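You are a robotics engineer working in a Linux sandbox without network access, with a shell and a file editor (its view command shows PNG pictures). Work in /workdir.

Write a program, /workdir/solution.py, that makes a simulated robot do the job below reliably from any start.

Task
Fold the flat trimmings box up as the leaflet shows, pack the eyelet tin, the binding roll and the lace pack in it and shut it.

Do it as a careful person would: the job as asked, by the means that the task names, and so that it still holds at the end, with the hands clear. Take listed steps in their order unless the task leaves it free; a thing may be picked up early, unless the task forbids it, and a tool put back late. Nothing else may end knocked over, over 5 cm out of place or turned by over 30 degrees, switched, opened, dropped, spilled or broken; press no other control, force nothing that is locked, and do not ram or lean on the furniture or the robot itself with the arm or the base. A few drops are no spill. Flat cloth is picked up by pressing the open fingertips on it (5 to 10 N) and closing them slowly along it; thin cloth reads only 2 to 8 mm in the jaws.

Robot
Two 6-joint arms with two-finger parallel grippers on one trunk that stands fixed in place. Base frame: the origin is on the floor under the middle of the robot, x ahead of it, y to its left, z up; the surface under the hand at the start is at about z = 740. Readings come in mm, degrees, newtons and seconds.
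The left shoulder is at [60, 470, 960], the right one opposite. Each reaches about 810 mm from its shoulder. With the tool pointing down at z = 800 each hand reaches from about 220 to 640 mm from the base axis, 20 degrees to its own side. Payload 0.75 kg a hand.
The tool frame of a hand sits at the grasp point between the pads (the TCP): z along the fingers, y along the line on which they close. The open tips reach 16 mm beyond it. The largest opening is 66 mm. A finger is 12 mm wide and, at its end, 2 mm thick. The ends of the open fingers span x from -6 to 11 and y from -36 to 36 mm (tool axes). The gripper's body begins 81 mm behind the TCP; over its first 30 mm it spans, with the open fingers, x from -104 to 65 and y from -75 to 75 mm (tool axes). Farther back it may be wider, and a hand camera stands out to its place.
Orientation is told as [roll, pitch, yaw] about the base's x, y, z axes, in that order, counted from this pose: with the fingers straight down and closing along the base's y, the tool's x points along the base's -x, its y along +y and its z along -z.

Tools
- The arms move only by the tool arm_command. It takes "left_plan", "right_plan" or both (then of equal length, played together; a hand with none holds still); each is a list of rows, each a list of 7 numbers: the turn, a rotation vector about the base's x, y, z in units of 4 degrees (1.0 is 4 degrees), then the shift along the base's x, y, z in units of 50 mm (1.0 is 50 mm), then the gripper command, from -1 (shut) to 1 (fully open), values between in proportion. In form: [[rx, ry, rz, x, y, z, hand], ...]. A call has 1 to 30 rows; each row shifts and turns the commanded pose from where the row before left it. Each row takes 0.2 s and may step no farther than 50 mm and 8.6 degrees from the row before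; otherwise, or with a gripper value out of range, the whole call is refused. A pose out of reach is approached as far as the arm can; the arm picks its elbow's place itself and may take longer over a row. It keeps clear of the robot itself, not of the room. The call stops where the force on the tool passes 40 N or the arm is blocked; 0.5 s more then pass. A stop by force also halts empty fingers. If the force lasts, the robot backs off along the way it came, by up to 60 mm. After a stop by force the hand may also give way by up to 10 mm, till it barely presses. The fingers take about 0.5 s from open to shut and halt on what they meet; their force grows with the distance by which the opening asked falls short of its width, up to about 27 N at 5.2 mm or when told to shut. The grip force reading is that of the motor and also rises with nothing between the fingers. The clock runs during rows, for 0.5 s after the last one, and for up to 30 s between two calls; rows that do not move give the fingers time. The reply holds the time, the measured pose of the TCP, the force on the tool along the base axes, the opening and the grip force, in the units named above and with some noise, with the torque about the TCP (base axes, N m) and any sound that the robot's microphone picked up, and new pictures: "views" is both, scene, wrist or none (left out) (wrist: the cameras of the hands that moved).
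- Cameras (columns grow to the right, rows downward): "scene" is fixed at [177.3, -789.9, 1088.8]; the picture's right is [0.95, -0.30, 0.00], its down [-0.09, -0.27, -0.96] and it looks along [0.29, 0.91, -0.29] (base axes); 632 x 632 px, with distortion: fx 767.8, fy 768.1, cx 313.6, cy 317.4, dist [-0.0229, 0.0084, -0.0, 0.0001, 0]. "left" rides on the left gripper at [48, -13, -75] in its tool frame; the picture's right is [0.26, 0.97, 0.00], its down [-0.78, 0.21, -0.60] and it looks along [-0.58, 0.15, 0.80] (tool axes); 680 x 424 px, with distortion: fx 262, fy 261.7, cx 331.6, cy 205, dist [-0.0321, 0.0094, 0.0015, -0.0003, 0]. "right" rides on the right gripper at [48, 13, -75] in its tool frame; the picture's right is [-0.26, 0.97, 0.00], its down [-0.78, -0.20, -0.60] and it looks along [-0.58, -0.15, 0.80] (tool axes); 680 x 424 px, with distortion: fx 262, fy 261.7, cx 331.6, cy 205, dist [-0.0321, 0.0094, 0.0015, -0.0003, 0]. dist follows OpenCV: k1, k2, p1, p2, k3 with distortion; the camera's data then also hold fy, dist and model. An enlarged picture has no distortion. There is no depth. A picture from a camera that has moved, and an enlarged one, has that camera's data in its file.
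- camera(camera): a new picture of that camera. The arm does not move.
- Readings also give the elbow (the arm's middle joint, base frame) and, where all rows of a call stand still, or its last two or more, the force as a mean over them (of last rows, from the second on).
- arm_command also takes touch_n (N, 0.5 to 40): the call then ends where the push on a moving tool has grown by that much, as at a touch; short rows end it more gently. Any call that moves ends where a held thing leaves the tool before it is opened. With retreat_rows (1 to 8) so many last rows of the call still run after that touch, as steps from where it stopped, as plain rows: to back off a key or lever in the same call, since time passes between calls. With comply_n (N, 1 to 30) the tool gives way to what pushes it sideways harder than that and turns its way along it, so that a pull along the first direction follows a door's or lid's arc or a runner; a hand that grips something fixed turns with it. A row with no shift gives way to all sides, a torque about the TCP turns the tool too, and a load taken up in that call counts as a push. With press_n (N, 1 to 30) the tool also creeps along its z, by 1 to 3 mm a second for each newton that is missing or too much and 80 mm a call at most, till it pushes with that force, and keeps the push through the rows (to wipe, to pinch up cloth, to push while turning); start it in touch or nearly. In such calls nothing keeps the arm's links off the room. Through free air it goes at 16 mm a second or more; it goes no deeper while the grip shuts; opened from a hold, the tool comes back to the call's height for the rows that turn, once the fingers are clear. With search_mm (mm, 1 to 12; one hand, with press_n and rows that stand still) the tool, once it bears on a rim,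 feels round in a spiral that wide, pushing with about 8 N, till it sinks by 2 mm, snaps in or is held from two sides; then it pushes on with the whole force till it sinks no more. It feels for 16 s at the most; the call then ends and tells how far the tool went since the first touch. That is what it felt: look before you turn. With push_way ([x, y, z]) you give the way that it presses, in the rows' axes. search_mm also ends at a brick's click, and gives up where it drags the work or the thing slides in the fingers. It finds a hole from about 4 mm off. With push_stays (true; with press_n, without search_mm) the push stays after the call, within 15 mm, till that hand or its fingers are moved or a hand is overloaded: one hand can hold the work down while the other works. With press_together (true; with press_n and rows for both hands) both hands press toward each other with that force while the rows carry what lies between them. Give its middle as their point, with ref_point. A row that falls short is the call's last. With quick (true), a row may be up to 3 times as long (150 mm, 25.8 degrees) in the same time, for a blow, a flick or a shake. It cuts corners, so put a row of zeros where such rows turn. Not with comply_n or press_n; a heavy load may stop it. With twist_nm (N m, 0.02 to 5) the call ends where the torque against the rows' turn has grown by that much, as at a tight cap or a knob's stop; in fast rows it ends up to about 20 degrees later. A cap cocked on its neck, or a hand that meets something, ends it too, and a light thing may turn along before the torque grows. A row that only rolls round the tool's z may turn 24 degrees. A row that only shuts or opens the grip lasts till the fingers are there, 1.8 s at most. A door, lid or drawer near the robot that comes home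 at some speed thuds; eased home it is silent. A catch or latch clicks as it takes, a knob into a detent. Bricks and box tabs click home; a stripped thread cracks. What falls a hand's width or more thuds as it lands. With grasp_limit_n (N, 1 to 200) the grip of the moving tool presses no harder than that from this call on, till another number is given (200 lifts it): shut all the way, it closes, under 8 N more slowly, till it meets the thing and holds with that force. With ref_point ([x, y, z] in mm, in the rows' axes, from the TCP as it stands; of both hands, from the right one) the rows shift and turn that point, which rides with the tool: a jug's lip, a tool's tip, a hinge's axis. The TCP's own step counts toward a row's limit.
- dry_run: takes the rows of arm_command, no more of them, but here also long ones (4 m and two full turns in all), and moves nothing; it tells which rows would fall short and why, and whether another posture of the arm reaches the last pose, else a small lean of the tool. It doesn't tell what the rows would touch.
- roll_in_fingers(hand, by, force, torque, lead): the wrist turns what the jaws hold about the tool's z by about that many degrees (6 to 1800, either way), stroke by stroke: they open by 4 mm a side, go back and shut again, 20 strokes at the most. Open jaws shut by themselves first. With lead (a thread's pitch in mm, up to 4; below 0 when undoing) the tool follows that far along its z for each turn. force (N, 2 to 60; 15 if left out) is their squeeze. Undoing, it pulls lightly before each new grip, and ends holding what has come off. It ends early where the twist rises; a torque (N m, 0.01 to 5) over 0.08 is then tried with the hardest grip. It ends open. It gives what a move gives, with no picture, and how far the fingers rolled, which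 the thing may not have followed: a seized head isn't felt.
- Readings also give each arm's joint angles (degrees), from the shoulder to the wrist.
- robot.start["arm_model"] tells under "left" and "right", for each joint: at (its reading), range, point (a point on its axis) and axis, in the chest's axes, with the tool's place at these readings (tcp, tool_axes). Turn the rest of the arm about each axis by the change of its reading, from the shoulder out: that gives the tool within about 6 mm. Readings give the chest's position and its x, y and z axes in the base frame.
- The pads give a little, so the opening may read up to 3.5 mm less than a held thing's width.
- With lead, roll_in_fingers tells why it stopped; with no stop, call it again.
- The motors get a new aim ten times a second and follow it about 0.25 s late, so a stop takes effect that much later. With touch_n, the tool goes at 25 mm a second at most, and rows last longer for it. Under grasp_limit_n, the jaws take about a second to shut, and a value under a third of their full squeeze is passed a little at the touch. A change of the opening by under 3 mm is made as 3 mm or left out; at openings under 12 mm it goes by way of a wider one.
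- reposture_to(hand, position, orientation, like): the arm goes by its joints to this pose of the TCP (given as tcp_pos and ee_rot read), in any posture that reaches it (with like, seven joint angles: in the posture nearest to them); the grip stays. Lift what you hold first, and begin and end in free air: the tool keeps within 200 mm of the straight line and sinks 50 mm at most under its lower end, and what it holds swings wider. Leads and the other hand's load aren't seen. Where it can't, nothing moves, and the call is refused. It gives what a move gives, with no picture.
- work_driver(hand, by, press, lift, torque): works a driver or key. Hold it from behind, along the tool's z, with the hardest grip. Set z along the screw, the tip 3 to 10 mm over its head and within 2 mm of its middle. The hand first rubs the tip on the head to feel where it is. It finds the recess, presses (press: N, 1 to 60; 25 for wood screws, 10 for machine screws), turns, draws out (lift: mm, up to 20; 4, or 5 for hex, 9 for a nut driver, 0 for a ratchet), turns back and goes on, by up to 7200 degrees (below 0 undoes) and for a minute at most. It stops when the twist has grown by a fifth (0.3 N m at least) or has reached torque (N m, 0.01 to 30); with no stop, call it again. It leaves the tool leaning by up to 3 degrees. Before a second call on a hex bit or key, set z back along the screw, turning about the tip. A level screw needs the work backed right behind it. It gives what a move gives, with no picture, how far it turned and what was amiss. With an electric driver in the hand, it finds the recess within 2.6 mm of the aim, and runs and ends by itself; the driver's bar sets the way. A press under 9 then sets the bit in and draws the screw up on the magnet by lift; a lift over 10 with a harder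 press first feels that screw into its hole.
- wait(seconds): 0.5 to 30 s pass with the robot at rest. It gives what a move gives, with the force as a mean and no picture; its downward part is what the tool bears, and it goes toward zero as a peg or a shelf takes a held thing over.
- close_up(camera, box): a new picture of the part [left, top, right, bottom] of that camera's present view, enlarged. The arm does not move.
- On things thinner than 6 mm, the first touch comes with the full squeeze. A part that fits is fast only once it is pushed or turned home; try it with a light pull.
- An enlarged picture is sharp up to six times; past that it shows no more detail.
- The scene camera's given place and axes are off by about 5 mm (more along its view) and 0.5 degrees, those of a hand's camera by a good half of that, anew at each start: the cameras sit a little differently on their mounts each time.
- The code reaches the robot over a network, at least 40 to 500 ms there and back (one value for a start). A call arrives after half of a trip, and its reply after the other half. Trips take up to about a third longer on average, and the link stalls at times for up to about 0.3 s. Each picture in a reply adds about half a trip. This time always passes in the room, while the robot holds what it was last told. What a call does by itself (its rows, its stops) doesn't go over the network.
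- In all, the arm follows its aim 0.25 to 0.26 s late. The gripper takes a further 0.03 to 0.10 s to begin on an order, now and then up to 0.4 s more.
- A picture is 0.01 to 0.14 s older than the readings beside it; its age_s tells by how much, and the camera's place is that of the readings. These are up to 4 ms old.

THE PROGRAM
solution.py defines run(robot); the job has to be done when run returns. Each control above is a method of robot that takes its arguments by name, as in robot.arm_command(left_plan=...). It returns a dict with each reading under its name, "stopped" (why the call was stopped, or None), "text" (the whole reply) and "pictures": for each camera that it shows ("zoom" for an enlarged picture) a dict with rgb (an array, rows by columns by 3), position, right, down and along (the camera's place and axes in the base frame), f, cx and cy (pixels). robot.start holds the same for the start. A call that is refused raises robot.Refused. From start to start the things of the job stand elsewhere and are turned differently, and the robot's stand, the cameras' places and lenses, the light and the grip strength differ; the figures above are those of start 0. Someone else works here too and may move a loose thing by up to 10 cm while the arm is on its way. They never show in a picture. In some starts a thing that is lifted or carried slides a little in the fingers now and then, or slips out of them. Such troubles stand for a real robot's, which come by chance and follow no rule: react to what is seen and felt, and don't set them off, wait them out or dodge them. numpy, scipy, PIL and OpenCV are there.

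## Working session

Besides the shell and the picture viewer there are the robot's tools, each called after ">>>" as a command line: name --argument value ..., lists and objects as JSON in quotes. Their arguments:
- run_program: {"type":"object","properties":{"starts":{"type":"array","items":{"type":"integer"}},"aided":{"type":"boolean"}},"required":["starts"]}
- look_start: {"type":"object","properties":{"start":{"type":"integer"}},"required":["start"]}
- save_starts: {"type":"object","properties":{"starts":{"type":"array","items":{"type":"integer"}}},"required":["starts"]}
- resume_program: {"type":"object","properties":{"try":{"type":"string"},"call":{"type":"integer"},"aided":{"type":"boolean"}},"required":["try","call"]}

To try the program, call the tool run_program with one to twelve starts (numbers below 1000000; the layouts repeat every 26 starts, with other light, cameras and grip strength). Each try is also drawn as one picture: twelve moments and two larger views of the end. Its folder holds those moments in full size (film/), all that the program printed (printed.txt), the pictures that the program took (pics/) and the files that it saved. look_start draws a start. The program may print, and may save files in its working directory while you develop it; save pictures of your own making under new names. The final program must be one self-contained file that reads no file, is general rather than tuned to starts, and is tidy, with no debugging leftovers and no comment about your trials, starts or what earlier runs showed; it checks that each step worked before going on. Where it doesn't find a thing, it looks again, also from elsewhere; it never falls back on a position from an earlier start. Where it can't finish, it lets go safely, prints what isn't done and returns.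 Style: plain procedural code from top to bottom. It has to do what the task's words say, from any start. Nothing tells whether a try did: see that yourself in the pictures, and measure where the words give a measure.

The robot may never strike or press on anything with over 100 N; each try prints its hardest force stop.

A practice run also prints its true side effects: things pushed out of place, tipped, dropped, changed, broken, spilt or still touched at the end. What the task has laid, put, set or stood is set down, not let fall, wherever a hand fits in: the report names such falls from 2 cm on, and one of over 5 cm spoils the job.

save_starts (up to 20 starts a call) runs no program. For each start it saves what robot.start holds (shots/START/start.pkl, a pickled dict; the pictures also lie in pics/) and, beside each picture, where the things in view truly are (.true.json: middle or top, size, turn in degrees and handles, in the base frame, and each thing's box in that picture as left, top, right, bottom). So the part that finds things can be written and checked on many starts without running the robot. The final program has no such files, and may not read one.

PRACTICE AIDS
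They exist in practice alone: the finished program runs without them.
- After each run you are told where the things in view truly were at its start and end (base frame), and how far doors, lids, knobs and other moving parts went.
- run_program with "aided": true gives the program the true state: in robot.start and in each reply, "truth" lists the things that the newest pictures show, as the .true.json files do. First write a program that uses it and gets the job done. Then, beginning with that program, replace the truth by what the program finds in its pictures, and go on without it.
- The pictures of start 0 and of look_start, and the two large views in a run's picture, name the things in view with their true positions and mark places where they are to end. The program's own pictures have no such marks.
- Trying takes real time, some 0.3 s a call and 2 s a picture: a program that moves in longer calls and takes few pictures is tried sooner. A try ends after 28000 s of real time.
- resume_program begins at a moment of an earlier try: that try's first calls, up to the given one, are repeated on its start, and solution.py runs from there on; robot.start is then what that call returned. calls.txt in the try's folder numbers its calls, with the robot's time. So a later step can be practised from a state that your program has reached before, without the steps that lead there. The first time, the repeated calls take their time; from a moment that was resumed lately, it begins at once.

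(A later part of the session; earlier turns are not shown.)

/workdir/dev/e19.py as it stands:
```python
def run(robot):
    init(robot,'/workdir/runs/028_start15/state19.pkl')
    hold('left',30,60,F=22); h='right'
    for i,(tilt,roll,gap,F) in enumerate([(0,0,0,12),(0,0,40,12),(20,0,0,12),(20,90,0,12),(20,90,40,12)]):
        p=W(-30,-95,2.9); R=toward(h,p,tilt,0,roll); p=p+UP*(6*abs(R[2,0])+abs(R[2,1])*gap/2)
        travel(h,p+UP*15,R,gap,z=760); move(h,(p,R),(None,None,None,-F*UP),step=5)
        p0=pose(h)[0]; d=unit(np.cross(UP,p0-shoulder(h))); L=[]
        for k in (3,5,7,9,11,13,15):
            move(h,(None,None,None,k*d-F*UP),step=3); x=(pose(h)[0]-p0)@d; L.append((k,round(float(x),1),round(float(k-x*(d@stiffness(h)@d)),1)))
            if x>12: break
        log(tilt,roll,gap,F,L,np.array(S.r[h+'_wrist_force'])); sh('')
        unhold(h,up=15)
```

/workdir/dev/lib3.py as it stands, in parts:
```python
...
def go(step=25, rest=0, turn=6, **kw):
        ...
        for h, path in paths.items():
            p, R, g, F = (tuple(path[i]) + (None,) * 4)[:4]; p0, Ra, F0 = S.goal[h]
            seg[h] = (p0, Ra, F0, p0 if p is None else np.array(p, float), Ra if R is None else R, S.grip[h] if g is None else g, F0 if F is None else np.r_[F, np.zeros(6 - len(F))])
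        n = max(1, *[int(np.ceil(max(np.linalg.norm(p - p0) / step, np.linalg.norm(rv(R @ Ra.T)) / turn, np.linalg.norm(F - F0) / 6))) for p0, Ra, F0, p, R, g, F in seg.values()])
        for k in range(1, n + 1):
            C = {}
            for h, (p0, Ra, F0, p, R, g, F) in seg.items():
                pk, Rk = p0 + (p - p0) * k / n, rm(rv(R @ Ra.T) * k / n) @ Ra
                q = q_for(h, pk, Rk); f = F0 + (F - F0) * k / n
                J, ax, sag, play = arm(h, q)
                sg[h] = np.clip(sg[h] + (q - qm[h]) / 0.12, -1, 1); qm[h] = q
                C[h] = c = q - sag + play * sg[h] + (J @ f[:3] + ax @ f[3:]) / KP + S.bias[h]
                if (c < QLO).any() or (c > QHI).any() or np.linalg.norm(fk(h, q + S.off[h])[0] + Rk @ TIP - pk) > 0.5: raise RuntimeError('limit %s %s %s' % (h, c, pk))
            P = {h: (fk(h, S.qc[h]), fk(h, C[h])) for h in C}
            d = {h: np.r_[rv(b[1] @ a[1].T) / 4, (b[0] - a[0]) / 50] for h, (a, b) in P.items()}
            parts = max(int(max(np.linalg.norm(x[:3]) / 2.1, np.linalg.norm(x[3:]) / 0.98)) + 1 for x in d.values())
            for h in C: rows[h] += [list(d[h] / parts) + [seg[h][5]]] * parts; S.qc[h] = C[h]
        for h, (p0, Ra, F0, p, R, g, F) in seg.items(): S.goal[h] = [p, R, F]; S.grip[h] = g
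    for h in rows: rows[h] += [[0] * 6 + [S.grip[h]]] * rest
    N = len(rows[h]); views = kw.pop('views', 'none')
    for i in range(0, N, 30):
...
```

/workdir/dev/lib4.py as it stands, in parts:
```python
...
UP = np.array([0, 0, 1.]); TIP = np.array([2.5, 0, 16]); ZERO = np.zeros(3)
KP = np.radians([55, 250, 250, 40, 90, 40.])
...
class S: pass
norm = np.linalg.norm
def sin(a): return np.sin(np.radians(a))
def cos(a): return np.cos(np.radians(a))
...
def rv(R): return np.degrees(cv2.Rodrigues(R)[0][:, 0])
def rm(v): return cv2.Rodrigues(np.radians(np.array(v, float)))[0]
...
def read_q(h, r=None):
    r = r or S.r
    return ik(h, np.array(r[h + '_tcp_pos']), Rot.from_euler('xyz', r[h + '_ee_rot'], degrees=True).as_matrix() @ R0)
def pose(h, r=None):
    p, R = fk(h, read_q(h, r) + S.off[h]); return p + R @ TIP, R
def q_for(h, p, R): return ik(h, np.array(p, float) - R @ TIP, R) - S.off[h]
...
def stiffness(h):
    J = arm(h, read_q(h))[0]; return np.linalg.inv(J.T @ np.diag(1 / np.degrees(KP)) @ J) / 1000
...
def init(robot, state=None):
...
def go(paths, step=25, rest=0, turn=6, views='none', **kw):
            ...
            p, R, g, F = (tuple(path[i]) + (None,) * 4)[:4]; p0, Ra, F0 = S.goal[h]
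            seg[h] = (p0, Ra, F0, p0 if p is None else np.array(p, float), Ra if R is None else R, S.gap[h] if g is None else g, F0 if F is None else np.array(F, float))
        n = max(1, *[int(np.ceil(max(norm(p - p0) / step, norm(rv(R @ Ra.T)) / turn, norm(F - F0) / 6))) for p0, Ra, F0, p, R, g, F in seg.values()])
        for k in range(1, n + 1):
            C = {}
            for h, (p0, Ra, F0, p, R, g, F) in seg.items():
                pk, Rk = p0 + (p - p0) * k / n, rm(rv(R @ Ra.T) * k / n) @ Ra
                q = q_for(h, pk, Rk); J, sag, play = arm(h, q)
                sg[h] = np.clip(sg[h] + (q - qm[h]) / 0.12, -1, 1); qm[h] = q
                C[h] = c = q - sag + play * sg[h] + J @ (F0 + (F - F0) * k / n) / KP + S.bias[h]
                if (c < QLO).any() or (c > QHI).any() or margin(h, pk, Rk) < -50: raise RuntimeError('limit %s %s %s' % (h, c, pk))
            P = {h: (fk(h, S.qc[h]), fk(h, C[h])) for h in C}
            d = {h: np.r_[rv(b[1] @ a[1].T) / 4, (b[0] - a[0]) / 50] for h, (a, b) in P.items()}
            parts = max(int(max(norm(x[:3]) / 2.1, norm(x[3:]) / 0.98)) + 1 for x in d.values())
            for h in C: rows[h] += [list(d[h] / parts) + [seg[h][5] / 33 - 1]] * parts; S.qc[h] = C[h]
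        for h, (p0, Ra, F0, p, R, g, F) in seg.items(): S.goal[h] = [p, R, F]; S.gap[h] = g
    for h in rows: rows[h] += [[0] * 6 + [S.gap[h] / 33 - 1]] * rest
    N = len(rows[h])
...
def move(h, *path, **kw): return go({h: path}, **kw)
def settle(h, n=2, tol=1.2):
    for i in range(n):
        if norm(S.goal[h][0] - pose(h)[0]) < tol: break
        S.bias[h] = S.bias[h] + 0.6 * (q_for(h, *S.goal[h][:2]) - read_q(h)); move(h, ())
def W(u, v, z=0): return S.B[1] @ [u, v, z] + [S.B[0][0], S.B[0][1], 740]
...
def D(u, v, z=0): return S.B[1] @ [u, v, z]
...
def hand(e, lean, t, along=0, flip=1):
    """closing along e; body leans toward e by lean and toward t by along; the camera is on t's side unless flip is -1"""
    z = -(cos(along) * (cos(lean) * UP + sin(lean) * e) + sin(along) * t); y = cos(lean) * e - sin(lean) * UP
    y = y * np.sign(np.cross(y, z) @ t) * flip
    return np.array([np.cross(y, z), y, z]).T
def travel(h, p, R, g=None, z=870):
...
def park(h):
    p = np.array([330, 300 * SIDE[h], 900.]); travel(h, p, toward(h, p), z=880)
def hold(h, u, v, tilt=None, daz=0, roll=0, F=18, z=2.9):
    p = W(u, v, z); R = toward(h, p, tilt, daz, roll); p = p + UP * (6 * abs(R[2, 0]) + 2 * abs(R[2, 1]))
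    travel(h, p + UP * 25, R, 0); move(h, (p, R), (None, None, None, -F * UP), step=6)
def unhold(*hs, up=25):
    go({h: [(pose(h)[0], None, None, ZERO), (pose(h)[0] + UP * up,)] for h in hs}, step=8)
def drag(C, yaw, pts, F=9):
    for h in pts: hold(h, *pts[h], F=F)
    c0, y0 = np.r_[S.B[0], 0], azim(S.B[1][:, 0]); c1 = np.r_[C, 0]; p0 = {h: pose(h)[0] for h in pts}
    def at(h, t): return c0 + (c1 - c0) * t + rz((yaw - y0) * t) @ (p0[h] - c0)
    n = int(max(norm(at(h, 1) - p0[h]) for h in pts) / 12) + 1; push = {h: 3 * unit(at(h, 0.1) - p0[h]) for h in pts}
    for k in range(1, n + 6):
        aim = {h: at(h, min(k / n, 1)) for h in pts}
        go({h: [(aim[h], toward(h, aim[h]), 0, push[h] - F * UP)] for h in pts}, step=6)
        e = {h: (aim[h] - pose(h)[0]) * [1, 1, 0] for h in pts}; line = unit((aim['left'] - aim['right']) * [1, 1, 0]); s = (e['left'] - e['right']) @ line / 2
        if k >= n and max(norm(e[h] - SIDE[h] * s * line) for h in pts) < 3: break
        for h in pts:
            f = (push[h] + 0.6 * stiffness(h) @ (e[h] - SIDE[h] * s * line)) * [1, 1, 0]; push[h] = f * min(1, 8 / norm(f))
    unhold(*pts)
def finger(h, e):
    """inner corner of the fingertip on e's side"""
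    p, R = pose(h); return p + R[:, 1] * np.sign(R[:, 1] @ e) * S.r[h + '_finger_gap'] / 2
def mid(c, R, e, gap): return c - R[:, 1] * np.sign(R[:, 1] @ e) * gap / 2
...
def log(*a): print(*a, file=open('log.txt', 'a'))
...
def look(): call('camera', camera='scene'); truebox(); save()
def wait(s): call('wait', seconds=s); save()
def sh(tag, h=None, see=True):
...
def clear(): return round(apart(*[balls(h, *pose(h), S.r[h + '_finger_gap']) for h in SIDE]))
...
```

>>> resume_program --try "028_start15" --call 19 --aided true

```text
start 15: the program ran to its end; ended at 91 s after 50 calls; force stops 0; side effects: trim box is still touched; picture: runs/030_start15/film.png
truly, at the start (base frame, mm): flat trimmings box middle [474.0, -16.0, 741.0], turned -10.0 degrees; eyelet tin middle [379.0, 342.0, 748.0], turned -113.0 degrees; flat trimmings box inside top [475.0, -15.0, 743.0], turned -10.0 degrees; binding roll middle [629.0, 287.0, 748.0], turned 77.0 degrees; lace pack middle [426.0, -299.0, 748.0], turned 54.0 degrees; flat trimmings box lid flap middle [517.0, 238.0, 741.0], turned to 0.0 degrees (shut 90.0, open 0.0); flat trimmings box left lid wing middle [402.0, 177.0, 741.0], turned to 0.0 degrees (shut 90.0, open 0.0); flat trimmings box left front ear middle [348.0, -89.0, 741.0], turned to -0.0 degrees (shut 90.0, open 0.0); flat trimmings box lid middle [504.0, 158.0, 741.0], turned to 0.0 degrees (shut 90.0, open 0.0); flat trimmings box left side middle [363.0, 2.0, 741.0], turned to 0.0 degrees (shut 90.0, open 0.0); flat trimmings box front wall middle [459.0, -106.0, 741.0], turned to -0.0 degrees (shut 90.0, open 0.0); flat trimmings box wall top middle [455.0, -130.0, 741.0], turned to -0.0 degrees (shut 90.0, open 0.0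); flat trimmings box inner wall middle [451.0, -154.0, 741.0], turned to 0.0 degrees (shut 90.0, open 0.0); flat trimmings box left back ear middle [378.0, 91.0, 741.0], turned to 0.0 degrees (shut 90.0, open 0.0); flat trimmings box back wall middle [489.0, 73.0, 741.0], turned to -0.0 degrees (shut 90.0, open 0.0); flat trimmings box right lid wing middle [606.0, 143.0, 741.0], turned to 0.0 degrees (shut 90.0, open 0.0)
truly, at the end (base frame, mm): flat trimmings box middle [459.0, 4.0, 741.0], turned 14.0 degrees; eyelet tin middle [379.0, 342.0, 748.0], turned -113.0 degrees; binding roll middle [629.0, 287.0, 748.0], turned 77.0 degrees; lace pack middle [426.0, -299.0, 748.0], turned 54.0 degrees; flat trimmings box back wall middle [437.0, 92.0, 741.0], turned to 0.3 degrees (shut 90.0, open 0.0); flat trimmings box front wall middle [480.0, -85.0, 742.0], turned to -0.1 degrees (shut 90.0, open 0.0); flat trimmings box wall top middle [486.0, -109.0, 742.0], turned to 0.6 degrees (shut 90.0, open 0.0); flat trimmings box inner wall middle [492.0, -133.0, 742.0], turned to -0.0 degrees (shut 90.0, open 0.0); flat trimmings box left front ear middle [371.0, -114.0, 742.0], turned to 0.0 degrees (shut 90.0, open 0.0); flat trimmings box right back ear middle [547.0, 118.0, 742.0], turned to 0.6 degrees (shut 90.0, open 0.0); flat trimmings box right side middle [568.0, 31.0, 742.0], turned to 0.2 degrees (shut 90.0, open 0.0); flat trimmings box lid middle [417.0, 175.0, 742.0], turned to -0.2 degrees (shut 90.0, open 0.0); flat trimmings box left side middle [349.0, -23.0, 742.0], turned to 0.2 degrees (shut 90.0, open 0.0); flat trimmings box right lid wing middle [516.0, 202.0, 742.0], turned to 0.2 degrees (shut 90.0, open 0.0); flat trimmings box left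 back ear middle [327.0, 64.0, 742.0], turned to 0.2 degrees (shut 90.0, open 0.0); flat trimmings box right front ear middle [590.0, -60.0, 742.0], turned to 0.0 degrees (shut 90.0, open 0.0)
truly, parts that move: flat trimmings box lid flap turns from 90 (shut) to 0 (open) degrees: 0 at the start, 0 to 0 on the way, 0 at the end; flat trimmings box left lid wing turns from 90 (shut) to 0 (open) degrees: 0 at the start, 0 to 0.2 on the way, 0.2 at the end; flat trimmings box left front ear turns from 90 (shut) to 0 (open) degrees: -0 at the start, -0 to -0 on the way, 0 at the end; flat trimmings box lid turns from 90 (shut) to 0 (open) degrees: 0 at the start, -0.2 to 0.1 on the way, -0.2 at the end; flat trimmings box left side turns from 90 (shut) to 0 (open) degrees: 0 at the start, 0 to 0.2 on the way, 0.2 at the end; flat trimmings box front wall turns from 90 (shut) to 0 (open) degrees: -0 at the start, -0.1 to -0 on the way, -0.1 at the end; flat trimmings box wall top turns from 90 (shut) to 0 (open) degrees: -0 at the start, -0 to 0.6 on the way, 0.6 at the end; flat trimmings box inner wall turns from 90 (shut) to 0 (open) degrees: 0 at the start, 0 to 0 on the way, -0 at the end
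```

```bash
cd /workdir; cat $(ls -d runs/* | tail -1)/log.txt | sed 's/array//g'
```

```text
0 0 0 12 [(3, -0.1, 3.0), (5, -0.1, 5.0), (7, 1.8, 6.7), (9, 3.8, 8.4), (11, 26.5, 6.7)] [11.  -0.7  9.3]
29   [460   2 741  15   0]
0 0 40 12 [(3, -0.1, 3.0), (5, 2.5, 4.6), (7, 15.7, 4.5)] [ -6.7 -14.7   8. ]
36   [460   2 741  15   0]
20 0 0 12 [(3, -0.1, 3.0), (5, 0.4, 4.9), (7, 2.0, 6.6), (9, 6.4, 7.9), (11, 9.0, 9.4), (13, 27.9, 8.0)] [ 9.8 -0.3  3.1]
46   [459   3 741  14   0]
20 90 0 12 [(3, -0.1, 3.0), (5, 0.3, 4.9), (7, 4.5, 6.2), (9, 8.7, 7.5), (11, 11.6, 8.9), (13, 11.8, 10.9), (15, 15.8, 12.2)] [  4.7 -14.9  18. ]
57   [459   3 741  14   0]
20 90 40 12 [(3, 0.1, 3.0), (5, 0.1, 5.0), (7, 6.9, 5.8), (9, 10.2, 7.2), (11, 10.5, 9.1), (13, 10.7, 11.1), (15, 11.3, 13.0)] [ 11.  -11.3  21.9]
68   [459   3 741  14   0]
```

```bash
cd /workdir/dev; python3 - <<'E'
s=open('lib4.py').read()
s=s.replace("""                sg[h] = np.clip(sg[h] + (q - qm[h]) / 0.12, -1, 1); qm[h] = q
                C[h] = c = q - sag + play * sg[h] + J @ (F0 + (F - F0) * k / n) / KP + S.bias[h]""","""                f = F0 + (F - F0) * k / n
                if f[2] < -3.5: sg[h] = np.clip((q - q_for(h, p0 + (p - p0) * (k - 1) / n, rm(rv(R @ Ra.T) * (k - 1) / n) @ Ra)) / 0.12, -1, 1)
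                else: sg[h] = np.clip(sg[h] + (q - qm[h]) / 0.12, -1, 1)
                qm[h] = q
                C[h] = c = q - sag + play * sg[h] + J @ f / KP + S.bias[h]""")
open('lib4.py','w').write(s)
s=open('e19.py').read()
s=s.replace("p0=pose(h)[0]; d=","wait(4); log(np.array(S.r[h+'_wrist_force'])); p0=pose(h)[0]; d=")
open('e19.py','w').write(s)
E
cat lib4.py e19.py > ../solution.py
```

```text
(no output)
```

>>> resume_program --try "028_start15" --call 19 --aided true

```text
start 15: the program ran to its end; ended at 114 s after 54 calls; force stops 0; side effects: trim box is still touched; picture: runs/031_start15/film.png
truly, at the start (base frame, mm): flat trimmings box middle [474.0, -16.0, 741.0], turned -10.0 degrees; eyelet tin middle [379.0, 342.0, 748.0], turned -113.0 degrees; flat trimmings box inside top [475.0, -15.0, 743.0], turned -10.0 degrees; binding roll middle [629.0, 287.0, 748.0], turned 77.0 degrees; lace pack middle [426.0, -299.0, 748.0], turned 54.0 degrees; flat trimmings box lid flap middle [517.0, 238.0, 741.0], turned to 0.0 degrees (shut 90.0, open 0.0); flat trimmings box left lid wing middle [402.0, 177.0, 741.0], turned to 0.0 degrees (shut 90.0, open 0.0); flat trimmings box left front ear middle [348.0, -89.0, 741.0], turned to -0.0 degrees (shut 90.0, open 0.0); flat trimmings box lid middle [504.0, 158.0, 741.0], turned to 0.0 degrees (shut 90.0, open 0.0); flat trimmings box left side middle [363.0, 2.0, 741.0], turned to 0.0 degrees (shut 90.0, open 0.0); flat trimmings box front wall middle [459.0, -106.0, 741.0], turned to -0.0 degrees (shut 90.0, open 0.0); flat trimmings box wall top middle [455.0, -130.0, 741.0], turned to -0.0 degrees (shut 90.0, open 0.0); flat trimmings box inner wall middle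 [451.0, -154.0, 741.0], turned to 0.0 degrees (shut 90.0, open 0.0); flat trimmings box left back ear middle [378.0, 91.0, 741.0], turned to 0.0 degrees (shut 90.0, open 0.0); flat trimmings box back wall middle [489.0, 73.0, 741.0], turned to -0.0 degrees (shut 90.0, open 0.0); flat trimmings box right lid wing middle [606.0, 143.0, 741.0], turned to 0.0 degrees (shut 90.0, open 0.0)
truly, at the end (base frame, mm): flat trimmings box middle [456.0, 6.0, 741.0], turned 14.0 degrees; eyelet tin middle [379.0, 342.0, 748.0], turned -113.0 degrees; binding roll middle [629.0, 287.0, 748.0], turned 77.0 degrees; lace pack middle [426.0, -299.0, 748.0], turned 54.0 degrees; flat trimmings box back wall middle [435.0, 94.0, 741.0], turned to 0.2 degrees (shut 90.0, open 0.0); flat trimmings box front wall middle [478.0, -83.0, 742.0], turned to -0.1 degrees (shut 90.0, open 0.0); flat trimmings box wall top middle [483.0, -107.0, 742.0], turned to 0.5 degrees (shut 90.0, open 0.0); flat trimmings box inner wall middle [489.0, -131.0, 742.0], turned to -0.0 degrees (shut 90.0, open 0.0); flat trimmings box left front ear middle [368.0, -111.0, 742.0], turned to 0.0 degrees (shut 90.0, open 0.0); flat trimmings box right back ear middle [545.0, 120.0, 742.0], turned to 0.2 degrees (shut 90.0, open 0.0); flat trimmings box right side middle [566.0, 32.0, 742.0], turned to 0.2 degrees (shut 90.0, open 0.0); flat trimmings box left side middle [346.0, -21.0, 742.0], turned to 0.1 degrees (shut 90.0, open 0.0); flat trimmings box lid middle [415.0, 177.0, 742.0], turned to -0.2 degrees (shut 90.0, open 0.0); flat trimmings box right lid wing middle [515.0, 204.0, 742.0], turned to 0.2 degrees (shut 90.0, open 0.0); flat trimmings box left back ear middle [325.0, 67.0, 742.0], turned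 to 0.2 degrees (shut 90.0, open 0.0); flat trimmings box right front ear middle [588.0, -58.0, 742.0], turned to 0.0 degrees (shut 90.0, open 0.0)
truly, parts that move: flat trimmings box lid flap turns from 90 (shut) to 0 (open) degrees: 0 at the start, 0 to 0 on the way, 0 at the end; flat trimmings box left lid wing turns from 90 (shut) to 0 (open) degrees: 0 at the start, 0 to 0.2 on the way, 0.2 at the end; flat trimmings box left front ear turns from 90 (shut) to 0 (open) degrees: -0 at the start, -0 to -0 on the way, 0 at the end; flat trimmings box lid turns from 90 (shut) to 0 (open) degrees: 0 at the start, -0.2 to 0.1 on the way, -0.2 at the end; flat trimmings box left side turns from 90 (shut) to 0 (open) degrees: 0 at the start, 0 to 0.1 on the way, 0.1 at the end; flat trimmings box front wall turns from 90 (shut) to 0 (open) degrees: -0 at the start, -0.1 to -0 on the way, -0.1 at the end; flat trimmings box wall top turns from 90 (shut) to 0 (open) degrees: -0 at the start, -0 to 0.5 on the way, 0.5 at the end; flat trimmings box inner wall turns from 90 (shut) to 0 (open) degrees: 0 at the start, 0 to 0 on the way, -0 at the end
```

```bash
cd /workdir; cat $(ls -d runs/* | tail -1)/log.txt | sed 's/array//g'
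```

```text
[-3.3 -3.2 10.4]
0 0 0 12 [(3, -0.1, 3.0), (5, -0.1, 5.0), (7, 0.1, 7.0), (9, 2.9, 8.5), (11, 15.0, 8.6)] [  3.4 -11.9  12.6]
30   [459   3 741  15   0]
[-2.1 -1.8  9.2]
0 0 40 12 [(3, -0.1, 3.0), (5, -0.1, 5.0), (7, 0.3, 7.0), (9, 2.6, 8.6), (11, 8.5, 9.7), (13, 29.9, 8.2)] [  3.4 -11.   12.5]
41   [458   4 741  15   0]
[0.2 0.2 8.2]
20 0 0 12 [(3, -0.0, 3.0), (5, 0.0, 5.0), (7, 1.2, 6.8), (9, 3.4, 8.4), (11, 10.8, 9.1), (13, 23.1, 8.9)] [  4.7 -12.2  12.4]
52   [457   5 741  14   0]
[ 1.1  0.7 13.1]
20 90 0 12 [(3, 0.0, 3.0), (5, 0.1, 5.0), (7, 0.9, 6.8), (9, 2.0, 8.6), (11, 13.7, 8.6)] [ 8.  -6.7 13. ]
62   [457   5 741  14   0]
[5.9 5.3 9.8]
20 90 40 12 [(3, 0.0, 3.0), (5, 0.4, 4.9), (7, 0.3, 6.9), (9, 2.1, 8.6), (11, 16.5, 8.1)] [ 6.1 -8.6 13.5]
72   [456   6 741  14   0]
```

```bash
cd /workdir/dev; python3 - <<'E'
s=open('lib4.py').read()
s=s.replace("def drag(C, yaw, pts, F=9):","def drag(C, yaw, pts, F=13):")
s=s.replace("0, push[h] - F * UP)] for h in pts}, step=6)","0, push[h] - F * UP), (), ()] for h in pts}, step=6)").replace("(), ()] for h in pts}, step=6)",") [:0] + ()] for h in pts}, step=6)") if 0 else s
open('lib4.py','w').write(s)
E
cat > e18.py <<'E'
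def squeeze(h,O,e,t,w,along=0,flip=1,top=-30,N=20,limit=5,inside=9):
    gap=min(w+inside+8,64)
    def at(lean,z,gap):
        R=hand(e,lean,t,along,flip); return mid(O-inside*e+(z+6*sin(along))*UP,R,-e,gap),R
    level=np.degrees(np.arcsin(2.9/gap))-0.4
    travel(h,*at(level,25,gap),gap,z=800); move(h,at(level,8,gap),step=5); settle(h)
    move(h,at(level,2.9,gap),(None,None,None,-N*UP),(),(),(),step=3); sh('pressed',h,False)
    c=finger(h,-e); g=(O+w*e-c)@e
    def about(lean,g):
        R=hand(e,lean,t,along,flip); return mid(c,R,-e,g),R,0
    move(h,about(level,g),(),(),(),grasp_limit_n=limit); sh('shut',h,False)
    g=S.r[h+'_finger_gap']; c=finger(h,-e)
    for a in (-8,-16,-24,top):
        move(h,about(a,g),turn=3); sh(a,h); g=S.r[h+'_finger_gap']
    move(h,(None,None,g+12,-4*UP),(),grasp_limit_n=200); unhold(h); sh('free',h)
def run(robot):
    init(robot)
    drag((432,0),32,{'left':(113,90),'right':(113,-92)}); look(); sh('dragged',see=False)
    park('left')
    squeeze('right',W(-91.5,-40),D(-1,0),D(0,-1),43.2,0,-1,top=-32)
E
cat lib4.py e18.py > ../solution.py
```

```text
(no output)
```

>>> run_program --starts '[15]' --aided true

```text
start 15: the program crashed; ended at 54 s after 34 calls; force stops 0; side effects: trim box is still touched; trim box left side is still touched; picture: runs/032_start15/film.png
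truly, at the start (base frame, mm): flat trimmings box middle [474.0, -16.0, 741.0], turned -10.0 degrees; eyelet tin middle [379.0, 342.0, 748.0], turned -113.0 degrees; flat trimmings box inside top [475.0, -15.0, 743.0], turned -10.0 degrees; binding roll middle [629.0, 287.0, 748.0], turned 77.0 degrees; lace pack middle [426.0, -299.0, 748.0], turned 54.0 degrees; flat trimmings box lid flap middle [517.0, 238.0, 741.0], turned to 0.0 degrees (shut 90.0, open 0.0); flat trimmings box left lid wing middle [402.0, 177.0, 741.0], turned to 0.0 degrees (shut 90.0, open 0.0); flat trimmings box left front ear middle [348.0, -89.0, 741.0], turned to -0.0 degrees (shut 90.0, open 0.0); flat trimmings box lid middle [504.0, 158.0, 741.0], turned to 0.0 degrees (shut 90.0, open 0.0); flat trimmings box left side middle [363.0, 2.0, 741.0], turned to 0.0 degrees (shut 90.0, open 0.0); flat trimmings box front wall middle [459.0, -106.0, 741.0], turned to -0.0 degrees (shut 90.0, open 0.0); flat trimmings box wall top middle [455.0, -130.0, 741.0], turned to -0.0 degrees (shut 90.0, open 0.0); flat trimmings box inner wall middle [451.0, -154.0, 741.0], turned to 0.0 degrees (shut 90.0, open 0.0); flat trimmings box left back ear middle [378.0, 91.0, 741.0], turned to 0.0 degrees (shut 90.0, open 0.0); flat trimmings box back wall middle [489.0, 73.0, 741.0], turned to -0.0 degrees (shut 90.0, open 0.0); flat trimmings box right lid wing middle [606.0, 143.0, 741.0], turned to 0.0 degrees (shut 90.0, open 0.0)
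truly, at the end (base frame, mm): flat trimmings box middle [433.0, 8.0, 741.0], turned 29.0 degrees; eyelet tin middle [379.0, 342.0, 748.0], turned -113.0 degrees; flat trimmings box inside top [433.0, 9.0, 743.0], turned 29.0 degrees; binding roll middle [629.0, 287.0, 748.0], turned 77.0 degrees; lace pack middle [426.0, -299.0, 748.0], turned 54.0 degrees; flat trimmings box left side middle [337.0, -45.0, 753.0], turned to 31.1 degrees (shut 90.0, open 0.0); flat trimmings box left front ear middle [381.0, -126.0, 753.0], turned to 0.1 degrees (shut 90.0, open 0.0); flat trimmings box front wall middle [477.0, -72.0, 742.0], turned to 0.2 degrees (shut 90.0, open 0.0); flat trimmings box wall top middle [489.0, -94.0, 742.0], turned to -0.0 degrees (shut 90.0, open 0.0); flat trimmings box left back ear middle [294.0, 34.0, 753.0], turned to 0.1 degrees (shut 90.0, open 0.0); flat trimmings box inner wall middle [500.0, -115.0, 742.0], turned to -0.0 degrees (shut 90.0, open 0.0); flat trimmings box back wall middle [390.0, 87.0, 741.0], turned to 0.0 degrees (shut 90.0, open 0.0); flat trimmings box lid flap middle [310.0, 234.0, 742.0], turned to -0.0 degrees (shut 90.0, open 0.0); flat trimmings box right side middle [533.0, 62.0, 742.0], turned to 0.0 degrees (shut 90.0, open 0.0); flat trimmings box right front ear middle [577.0, -20.0, 742.0], turned to -0.0 degrees (shut 90.0, open 0.0); flat trimmings box right lid wing middle [438.0, 214.0, 742.0], turned to 0.1 degrees (shut 90.0, open 0.0)
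truly, parts that move: flat trimmings box lid flap turns from 90 (shut) to 0 (open) degrees: 0 at the start, 0 to 0 on the way, -0 at the end; flat trimmings box left lid wing turns from 90 (shut) to 0 (open) degrees: 0 at the start, 0 to 0 on the way, -0 at the end; flat trimmings box left front ear turns from 90 (shut) to 0 (open) degrees: -0 at the start, -0 to 0.1 on the way, 0.1 at the end; flat trimmings box lid turns from 90 (shut) to 0 (open) degrees: 0 at the start, 0 to 0 on the way, -0 at the end; flat trimmings box left side turns from 90 (shut) to 0 (open) degrees: 0 at the start, 0 to 31.1 on the way, 31.1 at the end; flat trimmings box front wall turns from 90 (shut) to 0 (open) degrees: -0 at the start, -0 to 0.3 on the way, 0.2 at the end; flat trimmings box wall top turns from 90 (shut) to 0 (open) degrees: -0 at the start, -0 to -0 on the way, -0 at the end; flat trimmings box inner wall turns from 90 (shut) to 0 (open) degrees: 0 at the start, 0 to 0 on the way, -0 at the end
Traceback (most recent call last):
  File "solution.py", line 213, in run
    squeeze('right',W(-91.5,-40),D(-1,0),D(0,-1),43.2,0,-1,top=-32)
    ~~~~~~~^^^^^^^^^^^^^^^^^^^^^^^^^^^^^^^^^^^^^^^^^^^^^^^^^^^^^^^^
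  File "solution.py", line 207, in squeeze
    move(h,about(a,g),turn=3); sh(a,h); g=S.r[h+'_finger_gap']
    ~~~~^^^^^^^^^^^^^^^^^^^^^
  File "solution.py", line 111, in move
    def move(h, *path, **kw): return go({h: path}, **kw)
                                     ~~^^^^^^^^^^^^^^^^^
  File "solution.py", line 91, in go
    if (c < QLO).any() or (c > QHI).any() or margin(h, pk, Rk) < -50: raise RuntimeError('limit %s %s %s' % (h, c, pk))
                                                                      ^^^^^^^^^^^^^^^^^^^^^^^^^^^^^^^^^^^^^^^^^^^^^^^^^
RuntimeError: limit right [ 48.4  70.4  35.3   7.9 103.7 106.7] [360.5 -78.1 754.2]
```

```bash
cd /workdir; cat $(ls -d runs/* | tail -1)/log.txt | sed 's/array//g'
```

```text
21 dragged  [433   8 741  29   0]
27 pressed r [-83.7 -40.    2.2] [-144.5  -40.1   -0.1] err [-1.5 -0.1 -0.6] g 60.8 0.5  [433   8 741  29   0]
28 shut r [-83.7 -40.2   2.2] [-134.6  -40.3    0.1] err [ 0.  -0.2  0. ] g 50.9 5.9  [433   8 741  29   0]
30 -8 r [-83.2 -40.    2.6] [-133.   -40.2    9.2] err [0.9 0.1 0.1] g 50.3 4.7 ls=12 [433   8 741  29   0]
32 -16 r [-83.1 -39.7   2.6] [-131.   -39.8   15.9] err [0.9 0.4 0.1] g 49.7 3.6 ls=22 [433   8 741  29   0]
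34 -24 r [-82.7 -39.6   2.8] [-127.4  -39.7   22.3] err [1.4 0.5 0.2] g 48.8 3.9 ls=31 [433   8 741  29   0]
```

```bash
cd /workdir/dev; cat >> lib4.py <<'E'
def squeeze(h, O, e, t, w, along=0, flip=1, top=-24, N=20, limit=5, inside=9):
    gap = min(w + inside + 8, 64)
    def about(c, lean, g, shut=None):
        R = hand(e, lean, t, along, flip); return mid(c, R, -e, g), R, shut
    level = np.degrees(np.arcsin(2.9 / gap)) - 0.4; c = O - inside * e + (2.9 + 6 * sin(along)) * UP
    travel(h, *about(c + 22 * UP, level, gap, gap), z=830); move(h, about(c + 5 * UP, level, gap), step=5); settle(h)
    move(h, about(c, level, gap), (None, None, None, -N * UP), (), (), (), step=3)
    c = finger(h, -e); move(h, about(c, level, (O + w * e - c) @ e, 0), (), (), (), grasp_limit_n=limit)
    g = S.r[h + '_finger_gap']; c = finger(h, -e); sh('shut', h, False)
    move(h, *[about(c, a, g - 2.5 * (a / 24) ** 2) for a in np.linspace(0, top, 5)], (), turn=3); sh('leaned', h)
    g = S.r[h + '_finger_gap']
    move(h, (None, None, None, -6 * UP), (None, None, g + 14), (), grasp_limit_n=200); unhold(h, up=15)
def crank(h, at, angles, push=1.0, slope=0.02, most=9):
    """at(a) -> tip, orientation, way of pushing"""
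    last = angles[0]
    for a in angles:
        p, R, n = at(a); push += slope * (a - last); last = a
        move(h, (p, R, None, push * n), step=5)
        push = np.clip(push + 0.7 * ((p - pose(h)[0]) @ n) / (n @ np.linalg.inv(stiffness(h)) @ n), 0, most)
    return push
def sweeper(O, e, R, gap, along, radii):
    def at(a):
        r = np.interp(a, *radii); n = cos(a) * UP - sin(a) * e
        return mid(O + r * (cos(a) * e + sin(a) * UP) + 1.45 * (UP - n) + 6 * sin(along) * max(n[2], 0) * UP, R, e, gap), R, n
    return at
def scoop(h, O, e, R, w, gap, along):
    def c(r, z): return mid(O + r * e + (z + 6 * sin(along)) * UP, R, e, gap)
    travel(h, c(w + 7, 15), R, gap, z=790); move(h, (c(w + 7, 0), R), (None, None, None, -4 * UP), (), step=4); sh('plant', h, False)
    z = pose(h)[0][2] - c(0, 0)[2]; push = 1.5
    for r in (w + 1, w - 5, w - 6):
        move(h, (c(r, z - 0.5), R, None, -push * e - UP), step=3); push = np.clip(push + 0.6 * ((pose(h)[0] - c(r, z)) @ e) * (e @ stiffness(h) @ e), 0, 5); sh(('in', round(push, 1)), h, False)
E
cat > e20.py <<'E'
def run(robot):
    init(robot,'/workdir/runs/032_start15/state23.pkl')
    h='right'; e=D(-1,0); t=D(0,-1); O=W(-91.5,-40)
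    squeeze(h,O,e,t,43.2,12,1); look(); sh('free',h,False)
    R=hand(e,28,t,12,1); O=W(-91.5,-35)
    scoop(h,O,e,R,43.2,30,12) if 0 else None
    travel(h,mid(O+50*e+20*UP,R,e,30),R,30,z=790)
    hold('left',10,20,F=20); log('clear',clear())
    scoop(h,O,e,R,43.2,30,12)
    at=sweeper(O,e,R,30,12,([0,30,60,130],[37,36,30,27]))
    f=1
    for A in ([8,18,30],[40,50,60],[70,80,90,100,100]):
        f=crank(h,at,A,f); sh((A[-1],round(f,1)),h)
    for T in (0,10,30,60):
        for k in range(0,T,30): wait(min(T,30))
        sh('held',h); move(h,*[at(a)[:2]+(None,ZERO) for a in (85,70,55,40,30)],step=8); sh(('rest after',T),h)
        f=crank(h,at,[45,60,75,90,100,100],0.3,0.04)
    log('clear',clear())
E
ls ../runs/032_start15/state2*; cat lib4.py e20.py > ../solution.py
```

```text
../runs/032_start15/state20.pkl
../runs/032_start15/state21.pkl
../runs/032_start15/state22.pkl
../runs/032_start15/state23.pkl
../runs/032_start15/state24.pkl
../runs/032_start15/state25.pkl
../runs/032_start15/state26.pkl
../runs/032_start15/state27.pkl
../runs/032_start15/state28.pkl
../runs/032_start15/state29.pkl
```

>>> resume_program --try "032_start15" --call 23 --aided true

```text
start 15: the program crashed; ended at 64 s after 11 calls; force stops 0; side effects: none; picture: runs/033_start15/film.png
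truly, at the start (base frame, mm): flat trimmings box middle [474.0, -16.0, 741.0], turned -10.0 degrees; eyelet tin middle [379.0, 342.0, 748.0], turned -113.0 degrees; flat trimmings box inside top [475.0, -15.0, 743.0], turned -10.0 degrees; binding roll middle [629.0, 287.0, 748.0], turned 77.0 degrees; lace pack middle [426.0, -299.0, 748.0], turned 54.0 degrees; flat trimmings box lid flap middle [517.0, 238.0, 741.0], turned to 0.0 degrees (shut 90.0, open 0.0); flat trimmings box left lid wing middle [402.0, 177.0, 741.0], turned to 0.0 degrees (shut 90.0, open 0.0); flat trimmings box left front ear middle [348.0, -89.0, 741.0], turned to -0.0 degrees (shut 90.0, open 0.0); flat trimmings box lid middle [504.0, 158.0, 741.0], turned to 0.0 degrees (shut 90.0, open 0.0); flat trimmings box left side middle [363.0, 2.0, 741.0], turned to 0.0 degrees (shut 90.0, open 0.0); flat trimmings box front wall middle [459.0, -106.0, 741.0], turned to -0.0 degrees (shut 90.0, open 0.0); flat trimmings box wall top middle [455.0, -130.0, 741.0], turned to -0.0 degrees (shut 90.0, open 0.0); flat trimmings box inner wall middle [451.0, -154.0, 741.0], turned to 0.0 degrees (shut 90.0, open 0.0); flat trimmings box left back ear middle [378.0, 91.0, 741.0], turned to 0.0 degrees (shut 90.0, open 0.0); flat trimmings box back wall middle [489.0, 73.0, 741.0], turned to -0.0 degrees (shut 90.0, open 0.0); flat trimmings box right lid wing middle [606.0, 143.0, 741.0], turned to 0.0 degrees (shut 90.0, open 0.0)
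truly, at the end (base frame, mm): flat trimmings box middle [445.0, 16.0, 742.0], turned 29.0 degrees; eyelet tin middle [379.0, 342.0, 748.0], turned -113.0 degrees; flat trimmings box inside top [444.0, 17.0, 743.0], turned 29.0 degrees; binding roll middle [629.0, 287.0, 748.0], turned 77.0 degrees; flat trimmings box left side middle [346.0, -38.0, 745.0], turned to 8.5 degrees (shut 90.0, open 0.0); flat trimmings box left front ear middle [390.0, -120.0, 745.0], turned to 0.1 degrees (shut 90.0, open 0.0); flat trimmings box front wall middle [488.0, -64.0, 742.0], turned to 0.2 degrees (shut 90.0, open 0.0); flat trimmings box left back ear middle [302.0, 41.0, 745.0], turned to 0.1 degrees (shut 90.0, open 0.0); flat trimmings box wall top middle [500.0, -85.0, 742.0], turned to -0.0 degrees (shut 90.0, open 0.0); flat trimmings box inner wall middle [512.0, -107.0, 742.0], turned to -0.0 degrees (shut 90.0, open 0.0); flat trimmings box back wall middle [401.0, 96.0, 742.0], turned to 0.0 degrees (shut 90.0, open 0.0); flat trimmings box lid flap middle [321.0, 242.0, 741.0], turned to 0.0 degrees (shut 90.0, open 0.0); flat trimmings box lid middle [360.0, 170.0, 742.0], turned to -0.0 degrees (shut 90.0, open 0.0); flat trimmings box left lid wing middle [268.0, 123.0, 742.0], turned to -0.0 degrees (shut 90.0, open 0.0); flat trimmings box right lid wing middle [449.0, 222.0, 742.0], turned to 0.1 degrees (shut 90.0, open 0.0); flat trimmings box right side middle [544.0, 70.0, 742.0], turned to 0.0 degrees (shut 90.0, open 0.0)
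truly, parts that move: flat trimmings box lid flap turns from 90 (shut) to 0 (open) degrees: 0 at the start, 0 to 0 on the way, 0 at the end; flat trimmings box left lid wing turns from 90 (shut) to 0 (open) degrees: 0 at the start, 0 to 0 on the way, -0 at the end; flat trimmings box left front ear turns from 90 (shut) to 0 (open) degrees: -0 at the start, -0 to 0.1 on the way, 0.1 at the end; flat trimmings box lid turns from 90 (shut) to 0 (open) degrees: 0 at the start, -0.1 to 0 on the way, -0 at the end; flat trimmings box left side turns from 90 (shut) to 0 (open) degrees: 0 at the start, 0 to 30.8 on the way, 8.5 at the end; flat trimmings box front wall turns from 90 (shut) to 0 (open) degrees: -0 at the start, -0 to 0.3 on the way, 0.2 at the end; flat trimmings box wall top turns from 90 (shut) to 0 (open) degrees: -0 at the start, -0 to -0 on the way, -0 at the end; flat trimmings box inner wall turns from 90 (shut) to 0 (open) degrees: 0 at the start, 0 to 0 on the way, -0 at the end
Traceback (most recent call last):
  File "solution.py", line 231, in run
    travel(h,mid(O+50*e+20*UP,R,e,30),R,30,z=790)
    ~~~~~~^^^^^^^^^^^^^^^^^^^^^^^^^^^^^^^^^^^^^^^
  File "solution.py", line 138, in travel
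    move(h, *path, (p, R, g), step=35, turn=8)
    ~~~~^^^^^^^^^^^^^^^^^^^^^^^^^^^^^^^^^^^^^^
  File "solution.py", line 111, in move
    def move(h, *path, **kw): return go({h: path}, **kw)
                                     ~~^^^^^^^^^^^^^^^^^
  File "solution.py", line 91, in go
    if (c < QLO).any() or (c > QHI).any() or margin(h, pk, Rk) < -50: raise RuntimeError('limit %s %s %s' % (h, c, pk))
                                                                      ^^^^^^^^^^^^^^^^^^^^^^^^^^^^^^^^^^^^^^^^^^^^^^^^^
RuntimeError: limit right [ 54.3  29.6 112.7  -3.9   7.7 -67.9] [349.8 -76.8 767. ]
```

```bash
cd /workdir; cat $(ls -d runs/* | tail -1)/log.txt | sed 's/array//g;s/np.float64//g'
```

```text
29 shut r [-134.3  -40.9    1.2] [-85.  -40.1   3.5] err [ 0.1 -0.5 -0.1] g 49.4 3.0  [433   8 741  29   0]
31 leaned r [-128.   -39.4   22.9] [-84.4 -38.5   3.9] err [1.1 0.7 0.4] g 47.6 6.4 ls=31 [434   8 741  29   0]
34 free r [-151.4  -39.4   43.9] [-95.3 -39.2  18.6] err [-1.8 -0.4 -0.3] g 61.6 0.1 ls=8 [445  16 742  29   0]
```

```bash
cd /workdir/dev; python3 - <<'E'
s=open('lib4.py').read()
s=s.replace("""    g = S.r[h + '_finger_gap']
    move(h, (None, None, None, -6 * UP), (None, None, g + 14), (), grasp_limit_n=200); unhold(h, up=15)""","""    g = S.r[h + '_finger_gap']; c = finger(h, -e)
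    move(h, (None, None, None, ZERO), about(c + 3 * UP, top, g + 4, g + 8), about(c + 15 * UP, top, g + 8), grasp_limit_n=200)""")
open('lib4.py','w').write(s)
s=open('e20.py').read()
s=s.replace("R=hand(e,28,t,12,1)","R=hand(e,25,t,0,1)").replace("43.2,30,12)","43.2,30,0)").replace("R,30,12,","R,30,0,")
open('e20.py','w').write(s)
E
cat lib4.py e20.py > ../solution.py
```

```text
(no output)
```

>>> resume_program --try "032_start15" --call 23 --aided true

```text
start 15: the program ran to its end; ended at 232 s after 71 calls; force stops 1, the hardest at 40 N; side effects: trim box is still touched; picture: runs/034_start15/film.png
truly, at the start (base frame, mm): flat trimmings box middle [474.0, -16.0, 741.0], turned -10.0 degrees; eyelet tin middle [379.0, 342.0, 748.0], turned -113.0 degrees; flat trimmings box inside top [475.0, -15.0, 743.0], turned -10.0 degrees; binding roll middle [629.0, 287.0, 748.0], turned 77.0 degrees; lace pack middle [426.0, -299.0, 748.0], turned 54.0 degrees; flat trimmings box lid flap middle [517.0, 238.0, 741.0], turned to 0.0 degrees (shut 90.0, open 0.0); flat trimmings box left lid wing middle [402.0, 177.0, 741.0], turned to 0.0 degrees (shut 90.0, open 0.0); flat trimmings box left front ear middle [348.0, -89.0, 741.0], turned to -0.0 degrees (shut 90.0, open 0.0); flat trimmings box lid middle [504.0, 158.0, 741.0], turned to 0.0 degrees (shut 90.0, open 0.0); flat trimmings box left side middle [363.0, 2.0, 741.0], turned to 0.0 degrees (shut 90.0, open 0.0); flat trimmings box front wall middle [459.0, -106.0, 741.0], turned to -0.0 degrees (shut 90.0, open 0.0); flat trimmings box wall top middle [455.0, -130.0, 741.0], turned to -0.0 degrees (shut 90.0, open 0.0); flat trimmings box inner wall middle [451.0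, -154.0, 741.0], turned to 0.0 degrees (shut 90.0, open 0.0); flat trimmings box left back ear middle [378.0, 91.0, 741.0], turned to 0.0 degrees (shut 90.0, open 0.0); flat trimmings box back wall middle [489.0, 73.0, 741.0], turned to -0.0 degrees (shut 90.0, open 0.0); flat trimmings box right lid wing middle [606.0, 143.0, 741.0], turned to 0.0 degrees (shut 90.0, open 0.0)
truly, at the end (base frame, mm): flat trimmings box middle [446.0, 17.0, 741.0], turned 33.0 degrees; eyelet tin middle [379.0, 342.0, 748.0], turned -113.0 degrees; flat trimmings box inside top [445.0, 18.0, 743.0], turned 33.0 degrees; binding roll middle [629.0, 287.0, 748.0], turned 77.0 degrees; lace pack middle [426.0, -299.0, 748.0], turned 54.0 degrees; flat trimmings box left side middle [351.0, -44.0, 746.0], turned to 12.7 degrees (shut 90.0, open 0.0); flat trimmings box back wall middle [397.0, 93.0, 741.0], turned to 0.0 degrees (shut 90.0, open 0.0); flat trimmings box left front ear middle [401.0, -122.0, 746.0], turned to 0.1 degrees (shut 90.0, open 0.0); flat trimmings box right side middle [541.0, 78.0, 742.0], turned to 0.1 degrees (shut 90.0, open 0.0); flat trimmings box front wall middle [494.0, -60.0, 742.0], turned to 0.0 degrees (shut 90.0, open 0.0); flat trimmings box left back ear middle [302.0, 32.0, 746.0], turned to 0.0 degrees (shut 90.0, open 0.0); flat trimmings box right back ear middle [492.0, 153.0, 742.0], turned to 0.1 degrees (shut 90.0, open 0.0); flat trimmings box wall top middle [508.0, -81.0, 742.0], turned to -0.0 degrees (shut 90.0, open 0.0); flat trimmings box lid middle [350.0, 165.0, 741.0], turned to -0.0 degrees (shut 90.0, open 0.0); flat trimmings box inner wall middle [521.0, -101.0, 742.0], turned to -0.0 degrees (shut 90.0, open 0.0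); flat trimmings box right front ear middle [591.0, 0.0, 742.0], turned to 0.1 degrees (shut 90.0, open 0.0)
truly, parts that move: flat trimmings box lid flap turns from 90 (shut) to 0 (open) degrees: 0 at the start, 0 to 0 on the way, -0 at the end; flat trimmings box left lid wing turns from 90 (shut) to 0 (open) degrees: 0 at the start, 0 to 0 on the way, -0 at the end; flat trimmings box left front ear turns from 90 (shut) to 0 (open) degrees: -0 at the start, -0 to 0.1 on the way, 0.1 at the end; flat trimmings box lid turns from 90 (shut) to 0 (open) degrees: 0 at the start, 0 to 0 on the way, -0 at the end; flat trimmings box left side turns from 90 (shut) to 0 (open) degrees: 0 at the start, 0 to 31.7 on the way, 12.7 at the end; flat trimmings box front wall turns from 90 (shut) to 0 (open) degrees: -0 at the start, -0 to 0.2 on the way, 0 at the end; flat trimmings box wall top turns from 90 (shut) to 0 (open) degrees: -0 at the start, -0 to -0 on the way, -0 at the end; flat trimmings box inner wall turns from 90 (shut) to 0 (open) degrees: 0 at the start, 0 to 0 on the way, -0 at the end
```

```bash
cd /workdir; cat $(ls -d runs/* | tail -1)/log.txt | sed 's/array//g;s/np.float64//g'
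```

```text
28 shut r [-135.3  -40.1    1.2] [-83.1 -39.4   3.7] err [-0.8 -0.5 -0.4] g 52.2 5.5  [433   8 741  29   0]
30 leaned r [-127.1  -38.2   23.6] [-80.8 -37.4   3.9] err [ 1.4  0.7 -0. ] g 50.3 4.8 ls=32 [433   7 741  29   0]
32 free r [-138.   -37.2   41.9] [-84.6 -37.2  17.8] err [-1.5  2.3 -0.9] g 58.6 0.2 ls=9 [434  10 741  29   0]
clear 68
37 plant r [-143.4  -34.     0.4] [-116.5  -34.    12.8] err [-1.9  1.   0.3] g 29.6 0.1 ls=9 [434  10 741  29   0]
STOP stopped in row 3 (right hand): the force on the tool passed its limit at 40 N (the readings are from after the stop); the commanded pose is now the measured one
38 ('in', (5.0)) r [-141.6  -33.5    0.2] [-114.3  -33.1   12.6] err [0. 0. 0.] g 30.0 0.8 ls=9 [434  10 741  29   0]
39 ('in', (0.0)) r [-118.8  -38.3    9.4] [-91.9 -38.6  22.7] err [10.7 -3.5  9.9] g 30.0 1.3 ls=9 [434  10 741  29   0]
40 ('in', (0.0)) r [-123.6  -32.     6.7] [-97.  -31.9  19.5] err [4.8 3.  7. ] g 29.6 0.0 ls=9 [434  10 741  29   0]
44 (30, (0.0)) r [-134.8  -23.6   24.8] [-108.3  -25.4   37.7] err [4.3 2.1 6.7] g 29.6 0.2 ls=13 [446  17 741  33   0]
48 (60, (0.0)) r [-119.1  -24.6   34.7] [-92.6 -26.4  47.7] err [4.4 2.2 8.2] g 29.6 0.2 ls=13 [446  17 741  33   0]
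54 (100, (0.0)) r [-98.8 -27.1  37.3] [-72.3 -28.9  50.4] err [5.  1.1 7.9] g 29.6 0.1 ls=13 [446  17 741  33   0]
55 held r [-98.8 -27.1  37.3] [-72.3 -28.9  50.4] err [5.  1.1 7.9] g 29.6 0.1 ls=13 [446  17 741  33   0]
57 ('rest after', 0) r [-133.7  -23.8   24.5] [-107.2  -25.8   37.4] err [5.4 1.8 6.4] g 29.6 0.1 ls=13 [446  17 741  33   0]
65 held r [-100.6  -27.9   34.5] [-74.  -29.7  47.2] err [3.3 0.3 5. ] g 29.6 0.1 ls=13 [446  17 741  33   0]
67 ('rest after', 10) r [-134.   -24.7   24.7] [-107.5  -26.6   37.8] err [5.1 1.  6.7] g 29.6 0.1 ls=13 [446  17 741  33   0]
75 held r [-102.4  -28.1   32.1] [-75.7 -29.9  44.8] err [1.5 0.  2.5] g 29.6 0.1 ls=13 [446  17 741  33   0]
77 ('rest after', 30) r [-134.8  -24.2   25.2] [-108.3  -26.2   38.3] err [4.3 1.4 7.2] g 29.6 0.1 ls=13 [446  17 741  33   0]
86 held r [-104.2  -27.4   30.8] [-77.4 -29.2  43.4] err [-0.2  0.8  1.2] g 29.6 0.0 ls=13 [446  17 741  33   0]
88 ('rest after', 60) r [-134.7  -22.9   25.8] [-108.1  -24.9   38.8] err [4.5 2.7 7.7] g 29.6 0.1 ls=13 [446  17 741  33   0]
clear 36
```

```bash
cd /workdir/dev; python3 - <<'E'
s=open('lib4.py').read()
s=s[:s.index('def scoop(')]
s+='''def glide(h, p, R=None, step=6, gain=0.6):
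    p0 = S.goal[h][0]; n = int(norm(p - p0) / step + 0.99)
    for k in range(1, n + 1):
        S.bias[h] = S.bias[h] + gain * (q_for(h, *S.goal[h][:2]) - read_q(h)); move(h, (p0 + (p - p0) * k / n, R), step=3)
        if S.verbose: sh('glide', h, False)
S.verbose = 1
def scoop(h, O, e, R, w, gap, along):
    def c(r, z): return mid(O + r * e + (z + 6 * sin(along)) * UP, R, e, gap)
    travel(h, c(w + 25, 12), R, gap, z=790); move(h, (c(w + 19, 5), R), step=3); glide(h, c(w + 7, 3)); glide(h, c(w - 5, 3))
'''
open('lib4.py','w').write(s)
s=open('e20.py').read()
s=s.replace("43.2,12,1)","43.2,20,1,-32)")
open('e20.py','w').write(s)
E
cat lib4.py e20.py > ../solution.py
```

```text
(no output)
```

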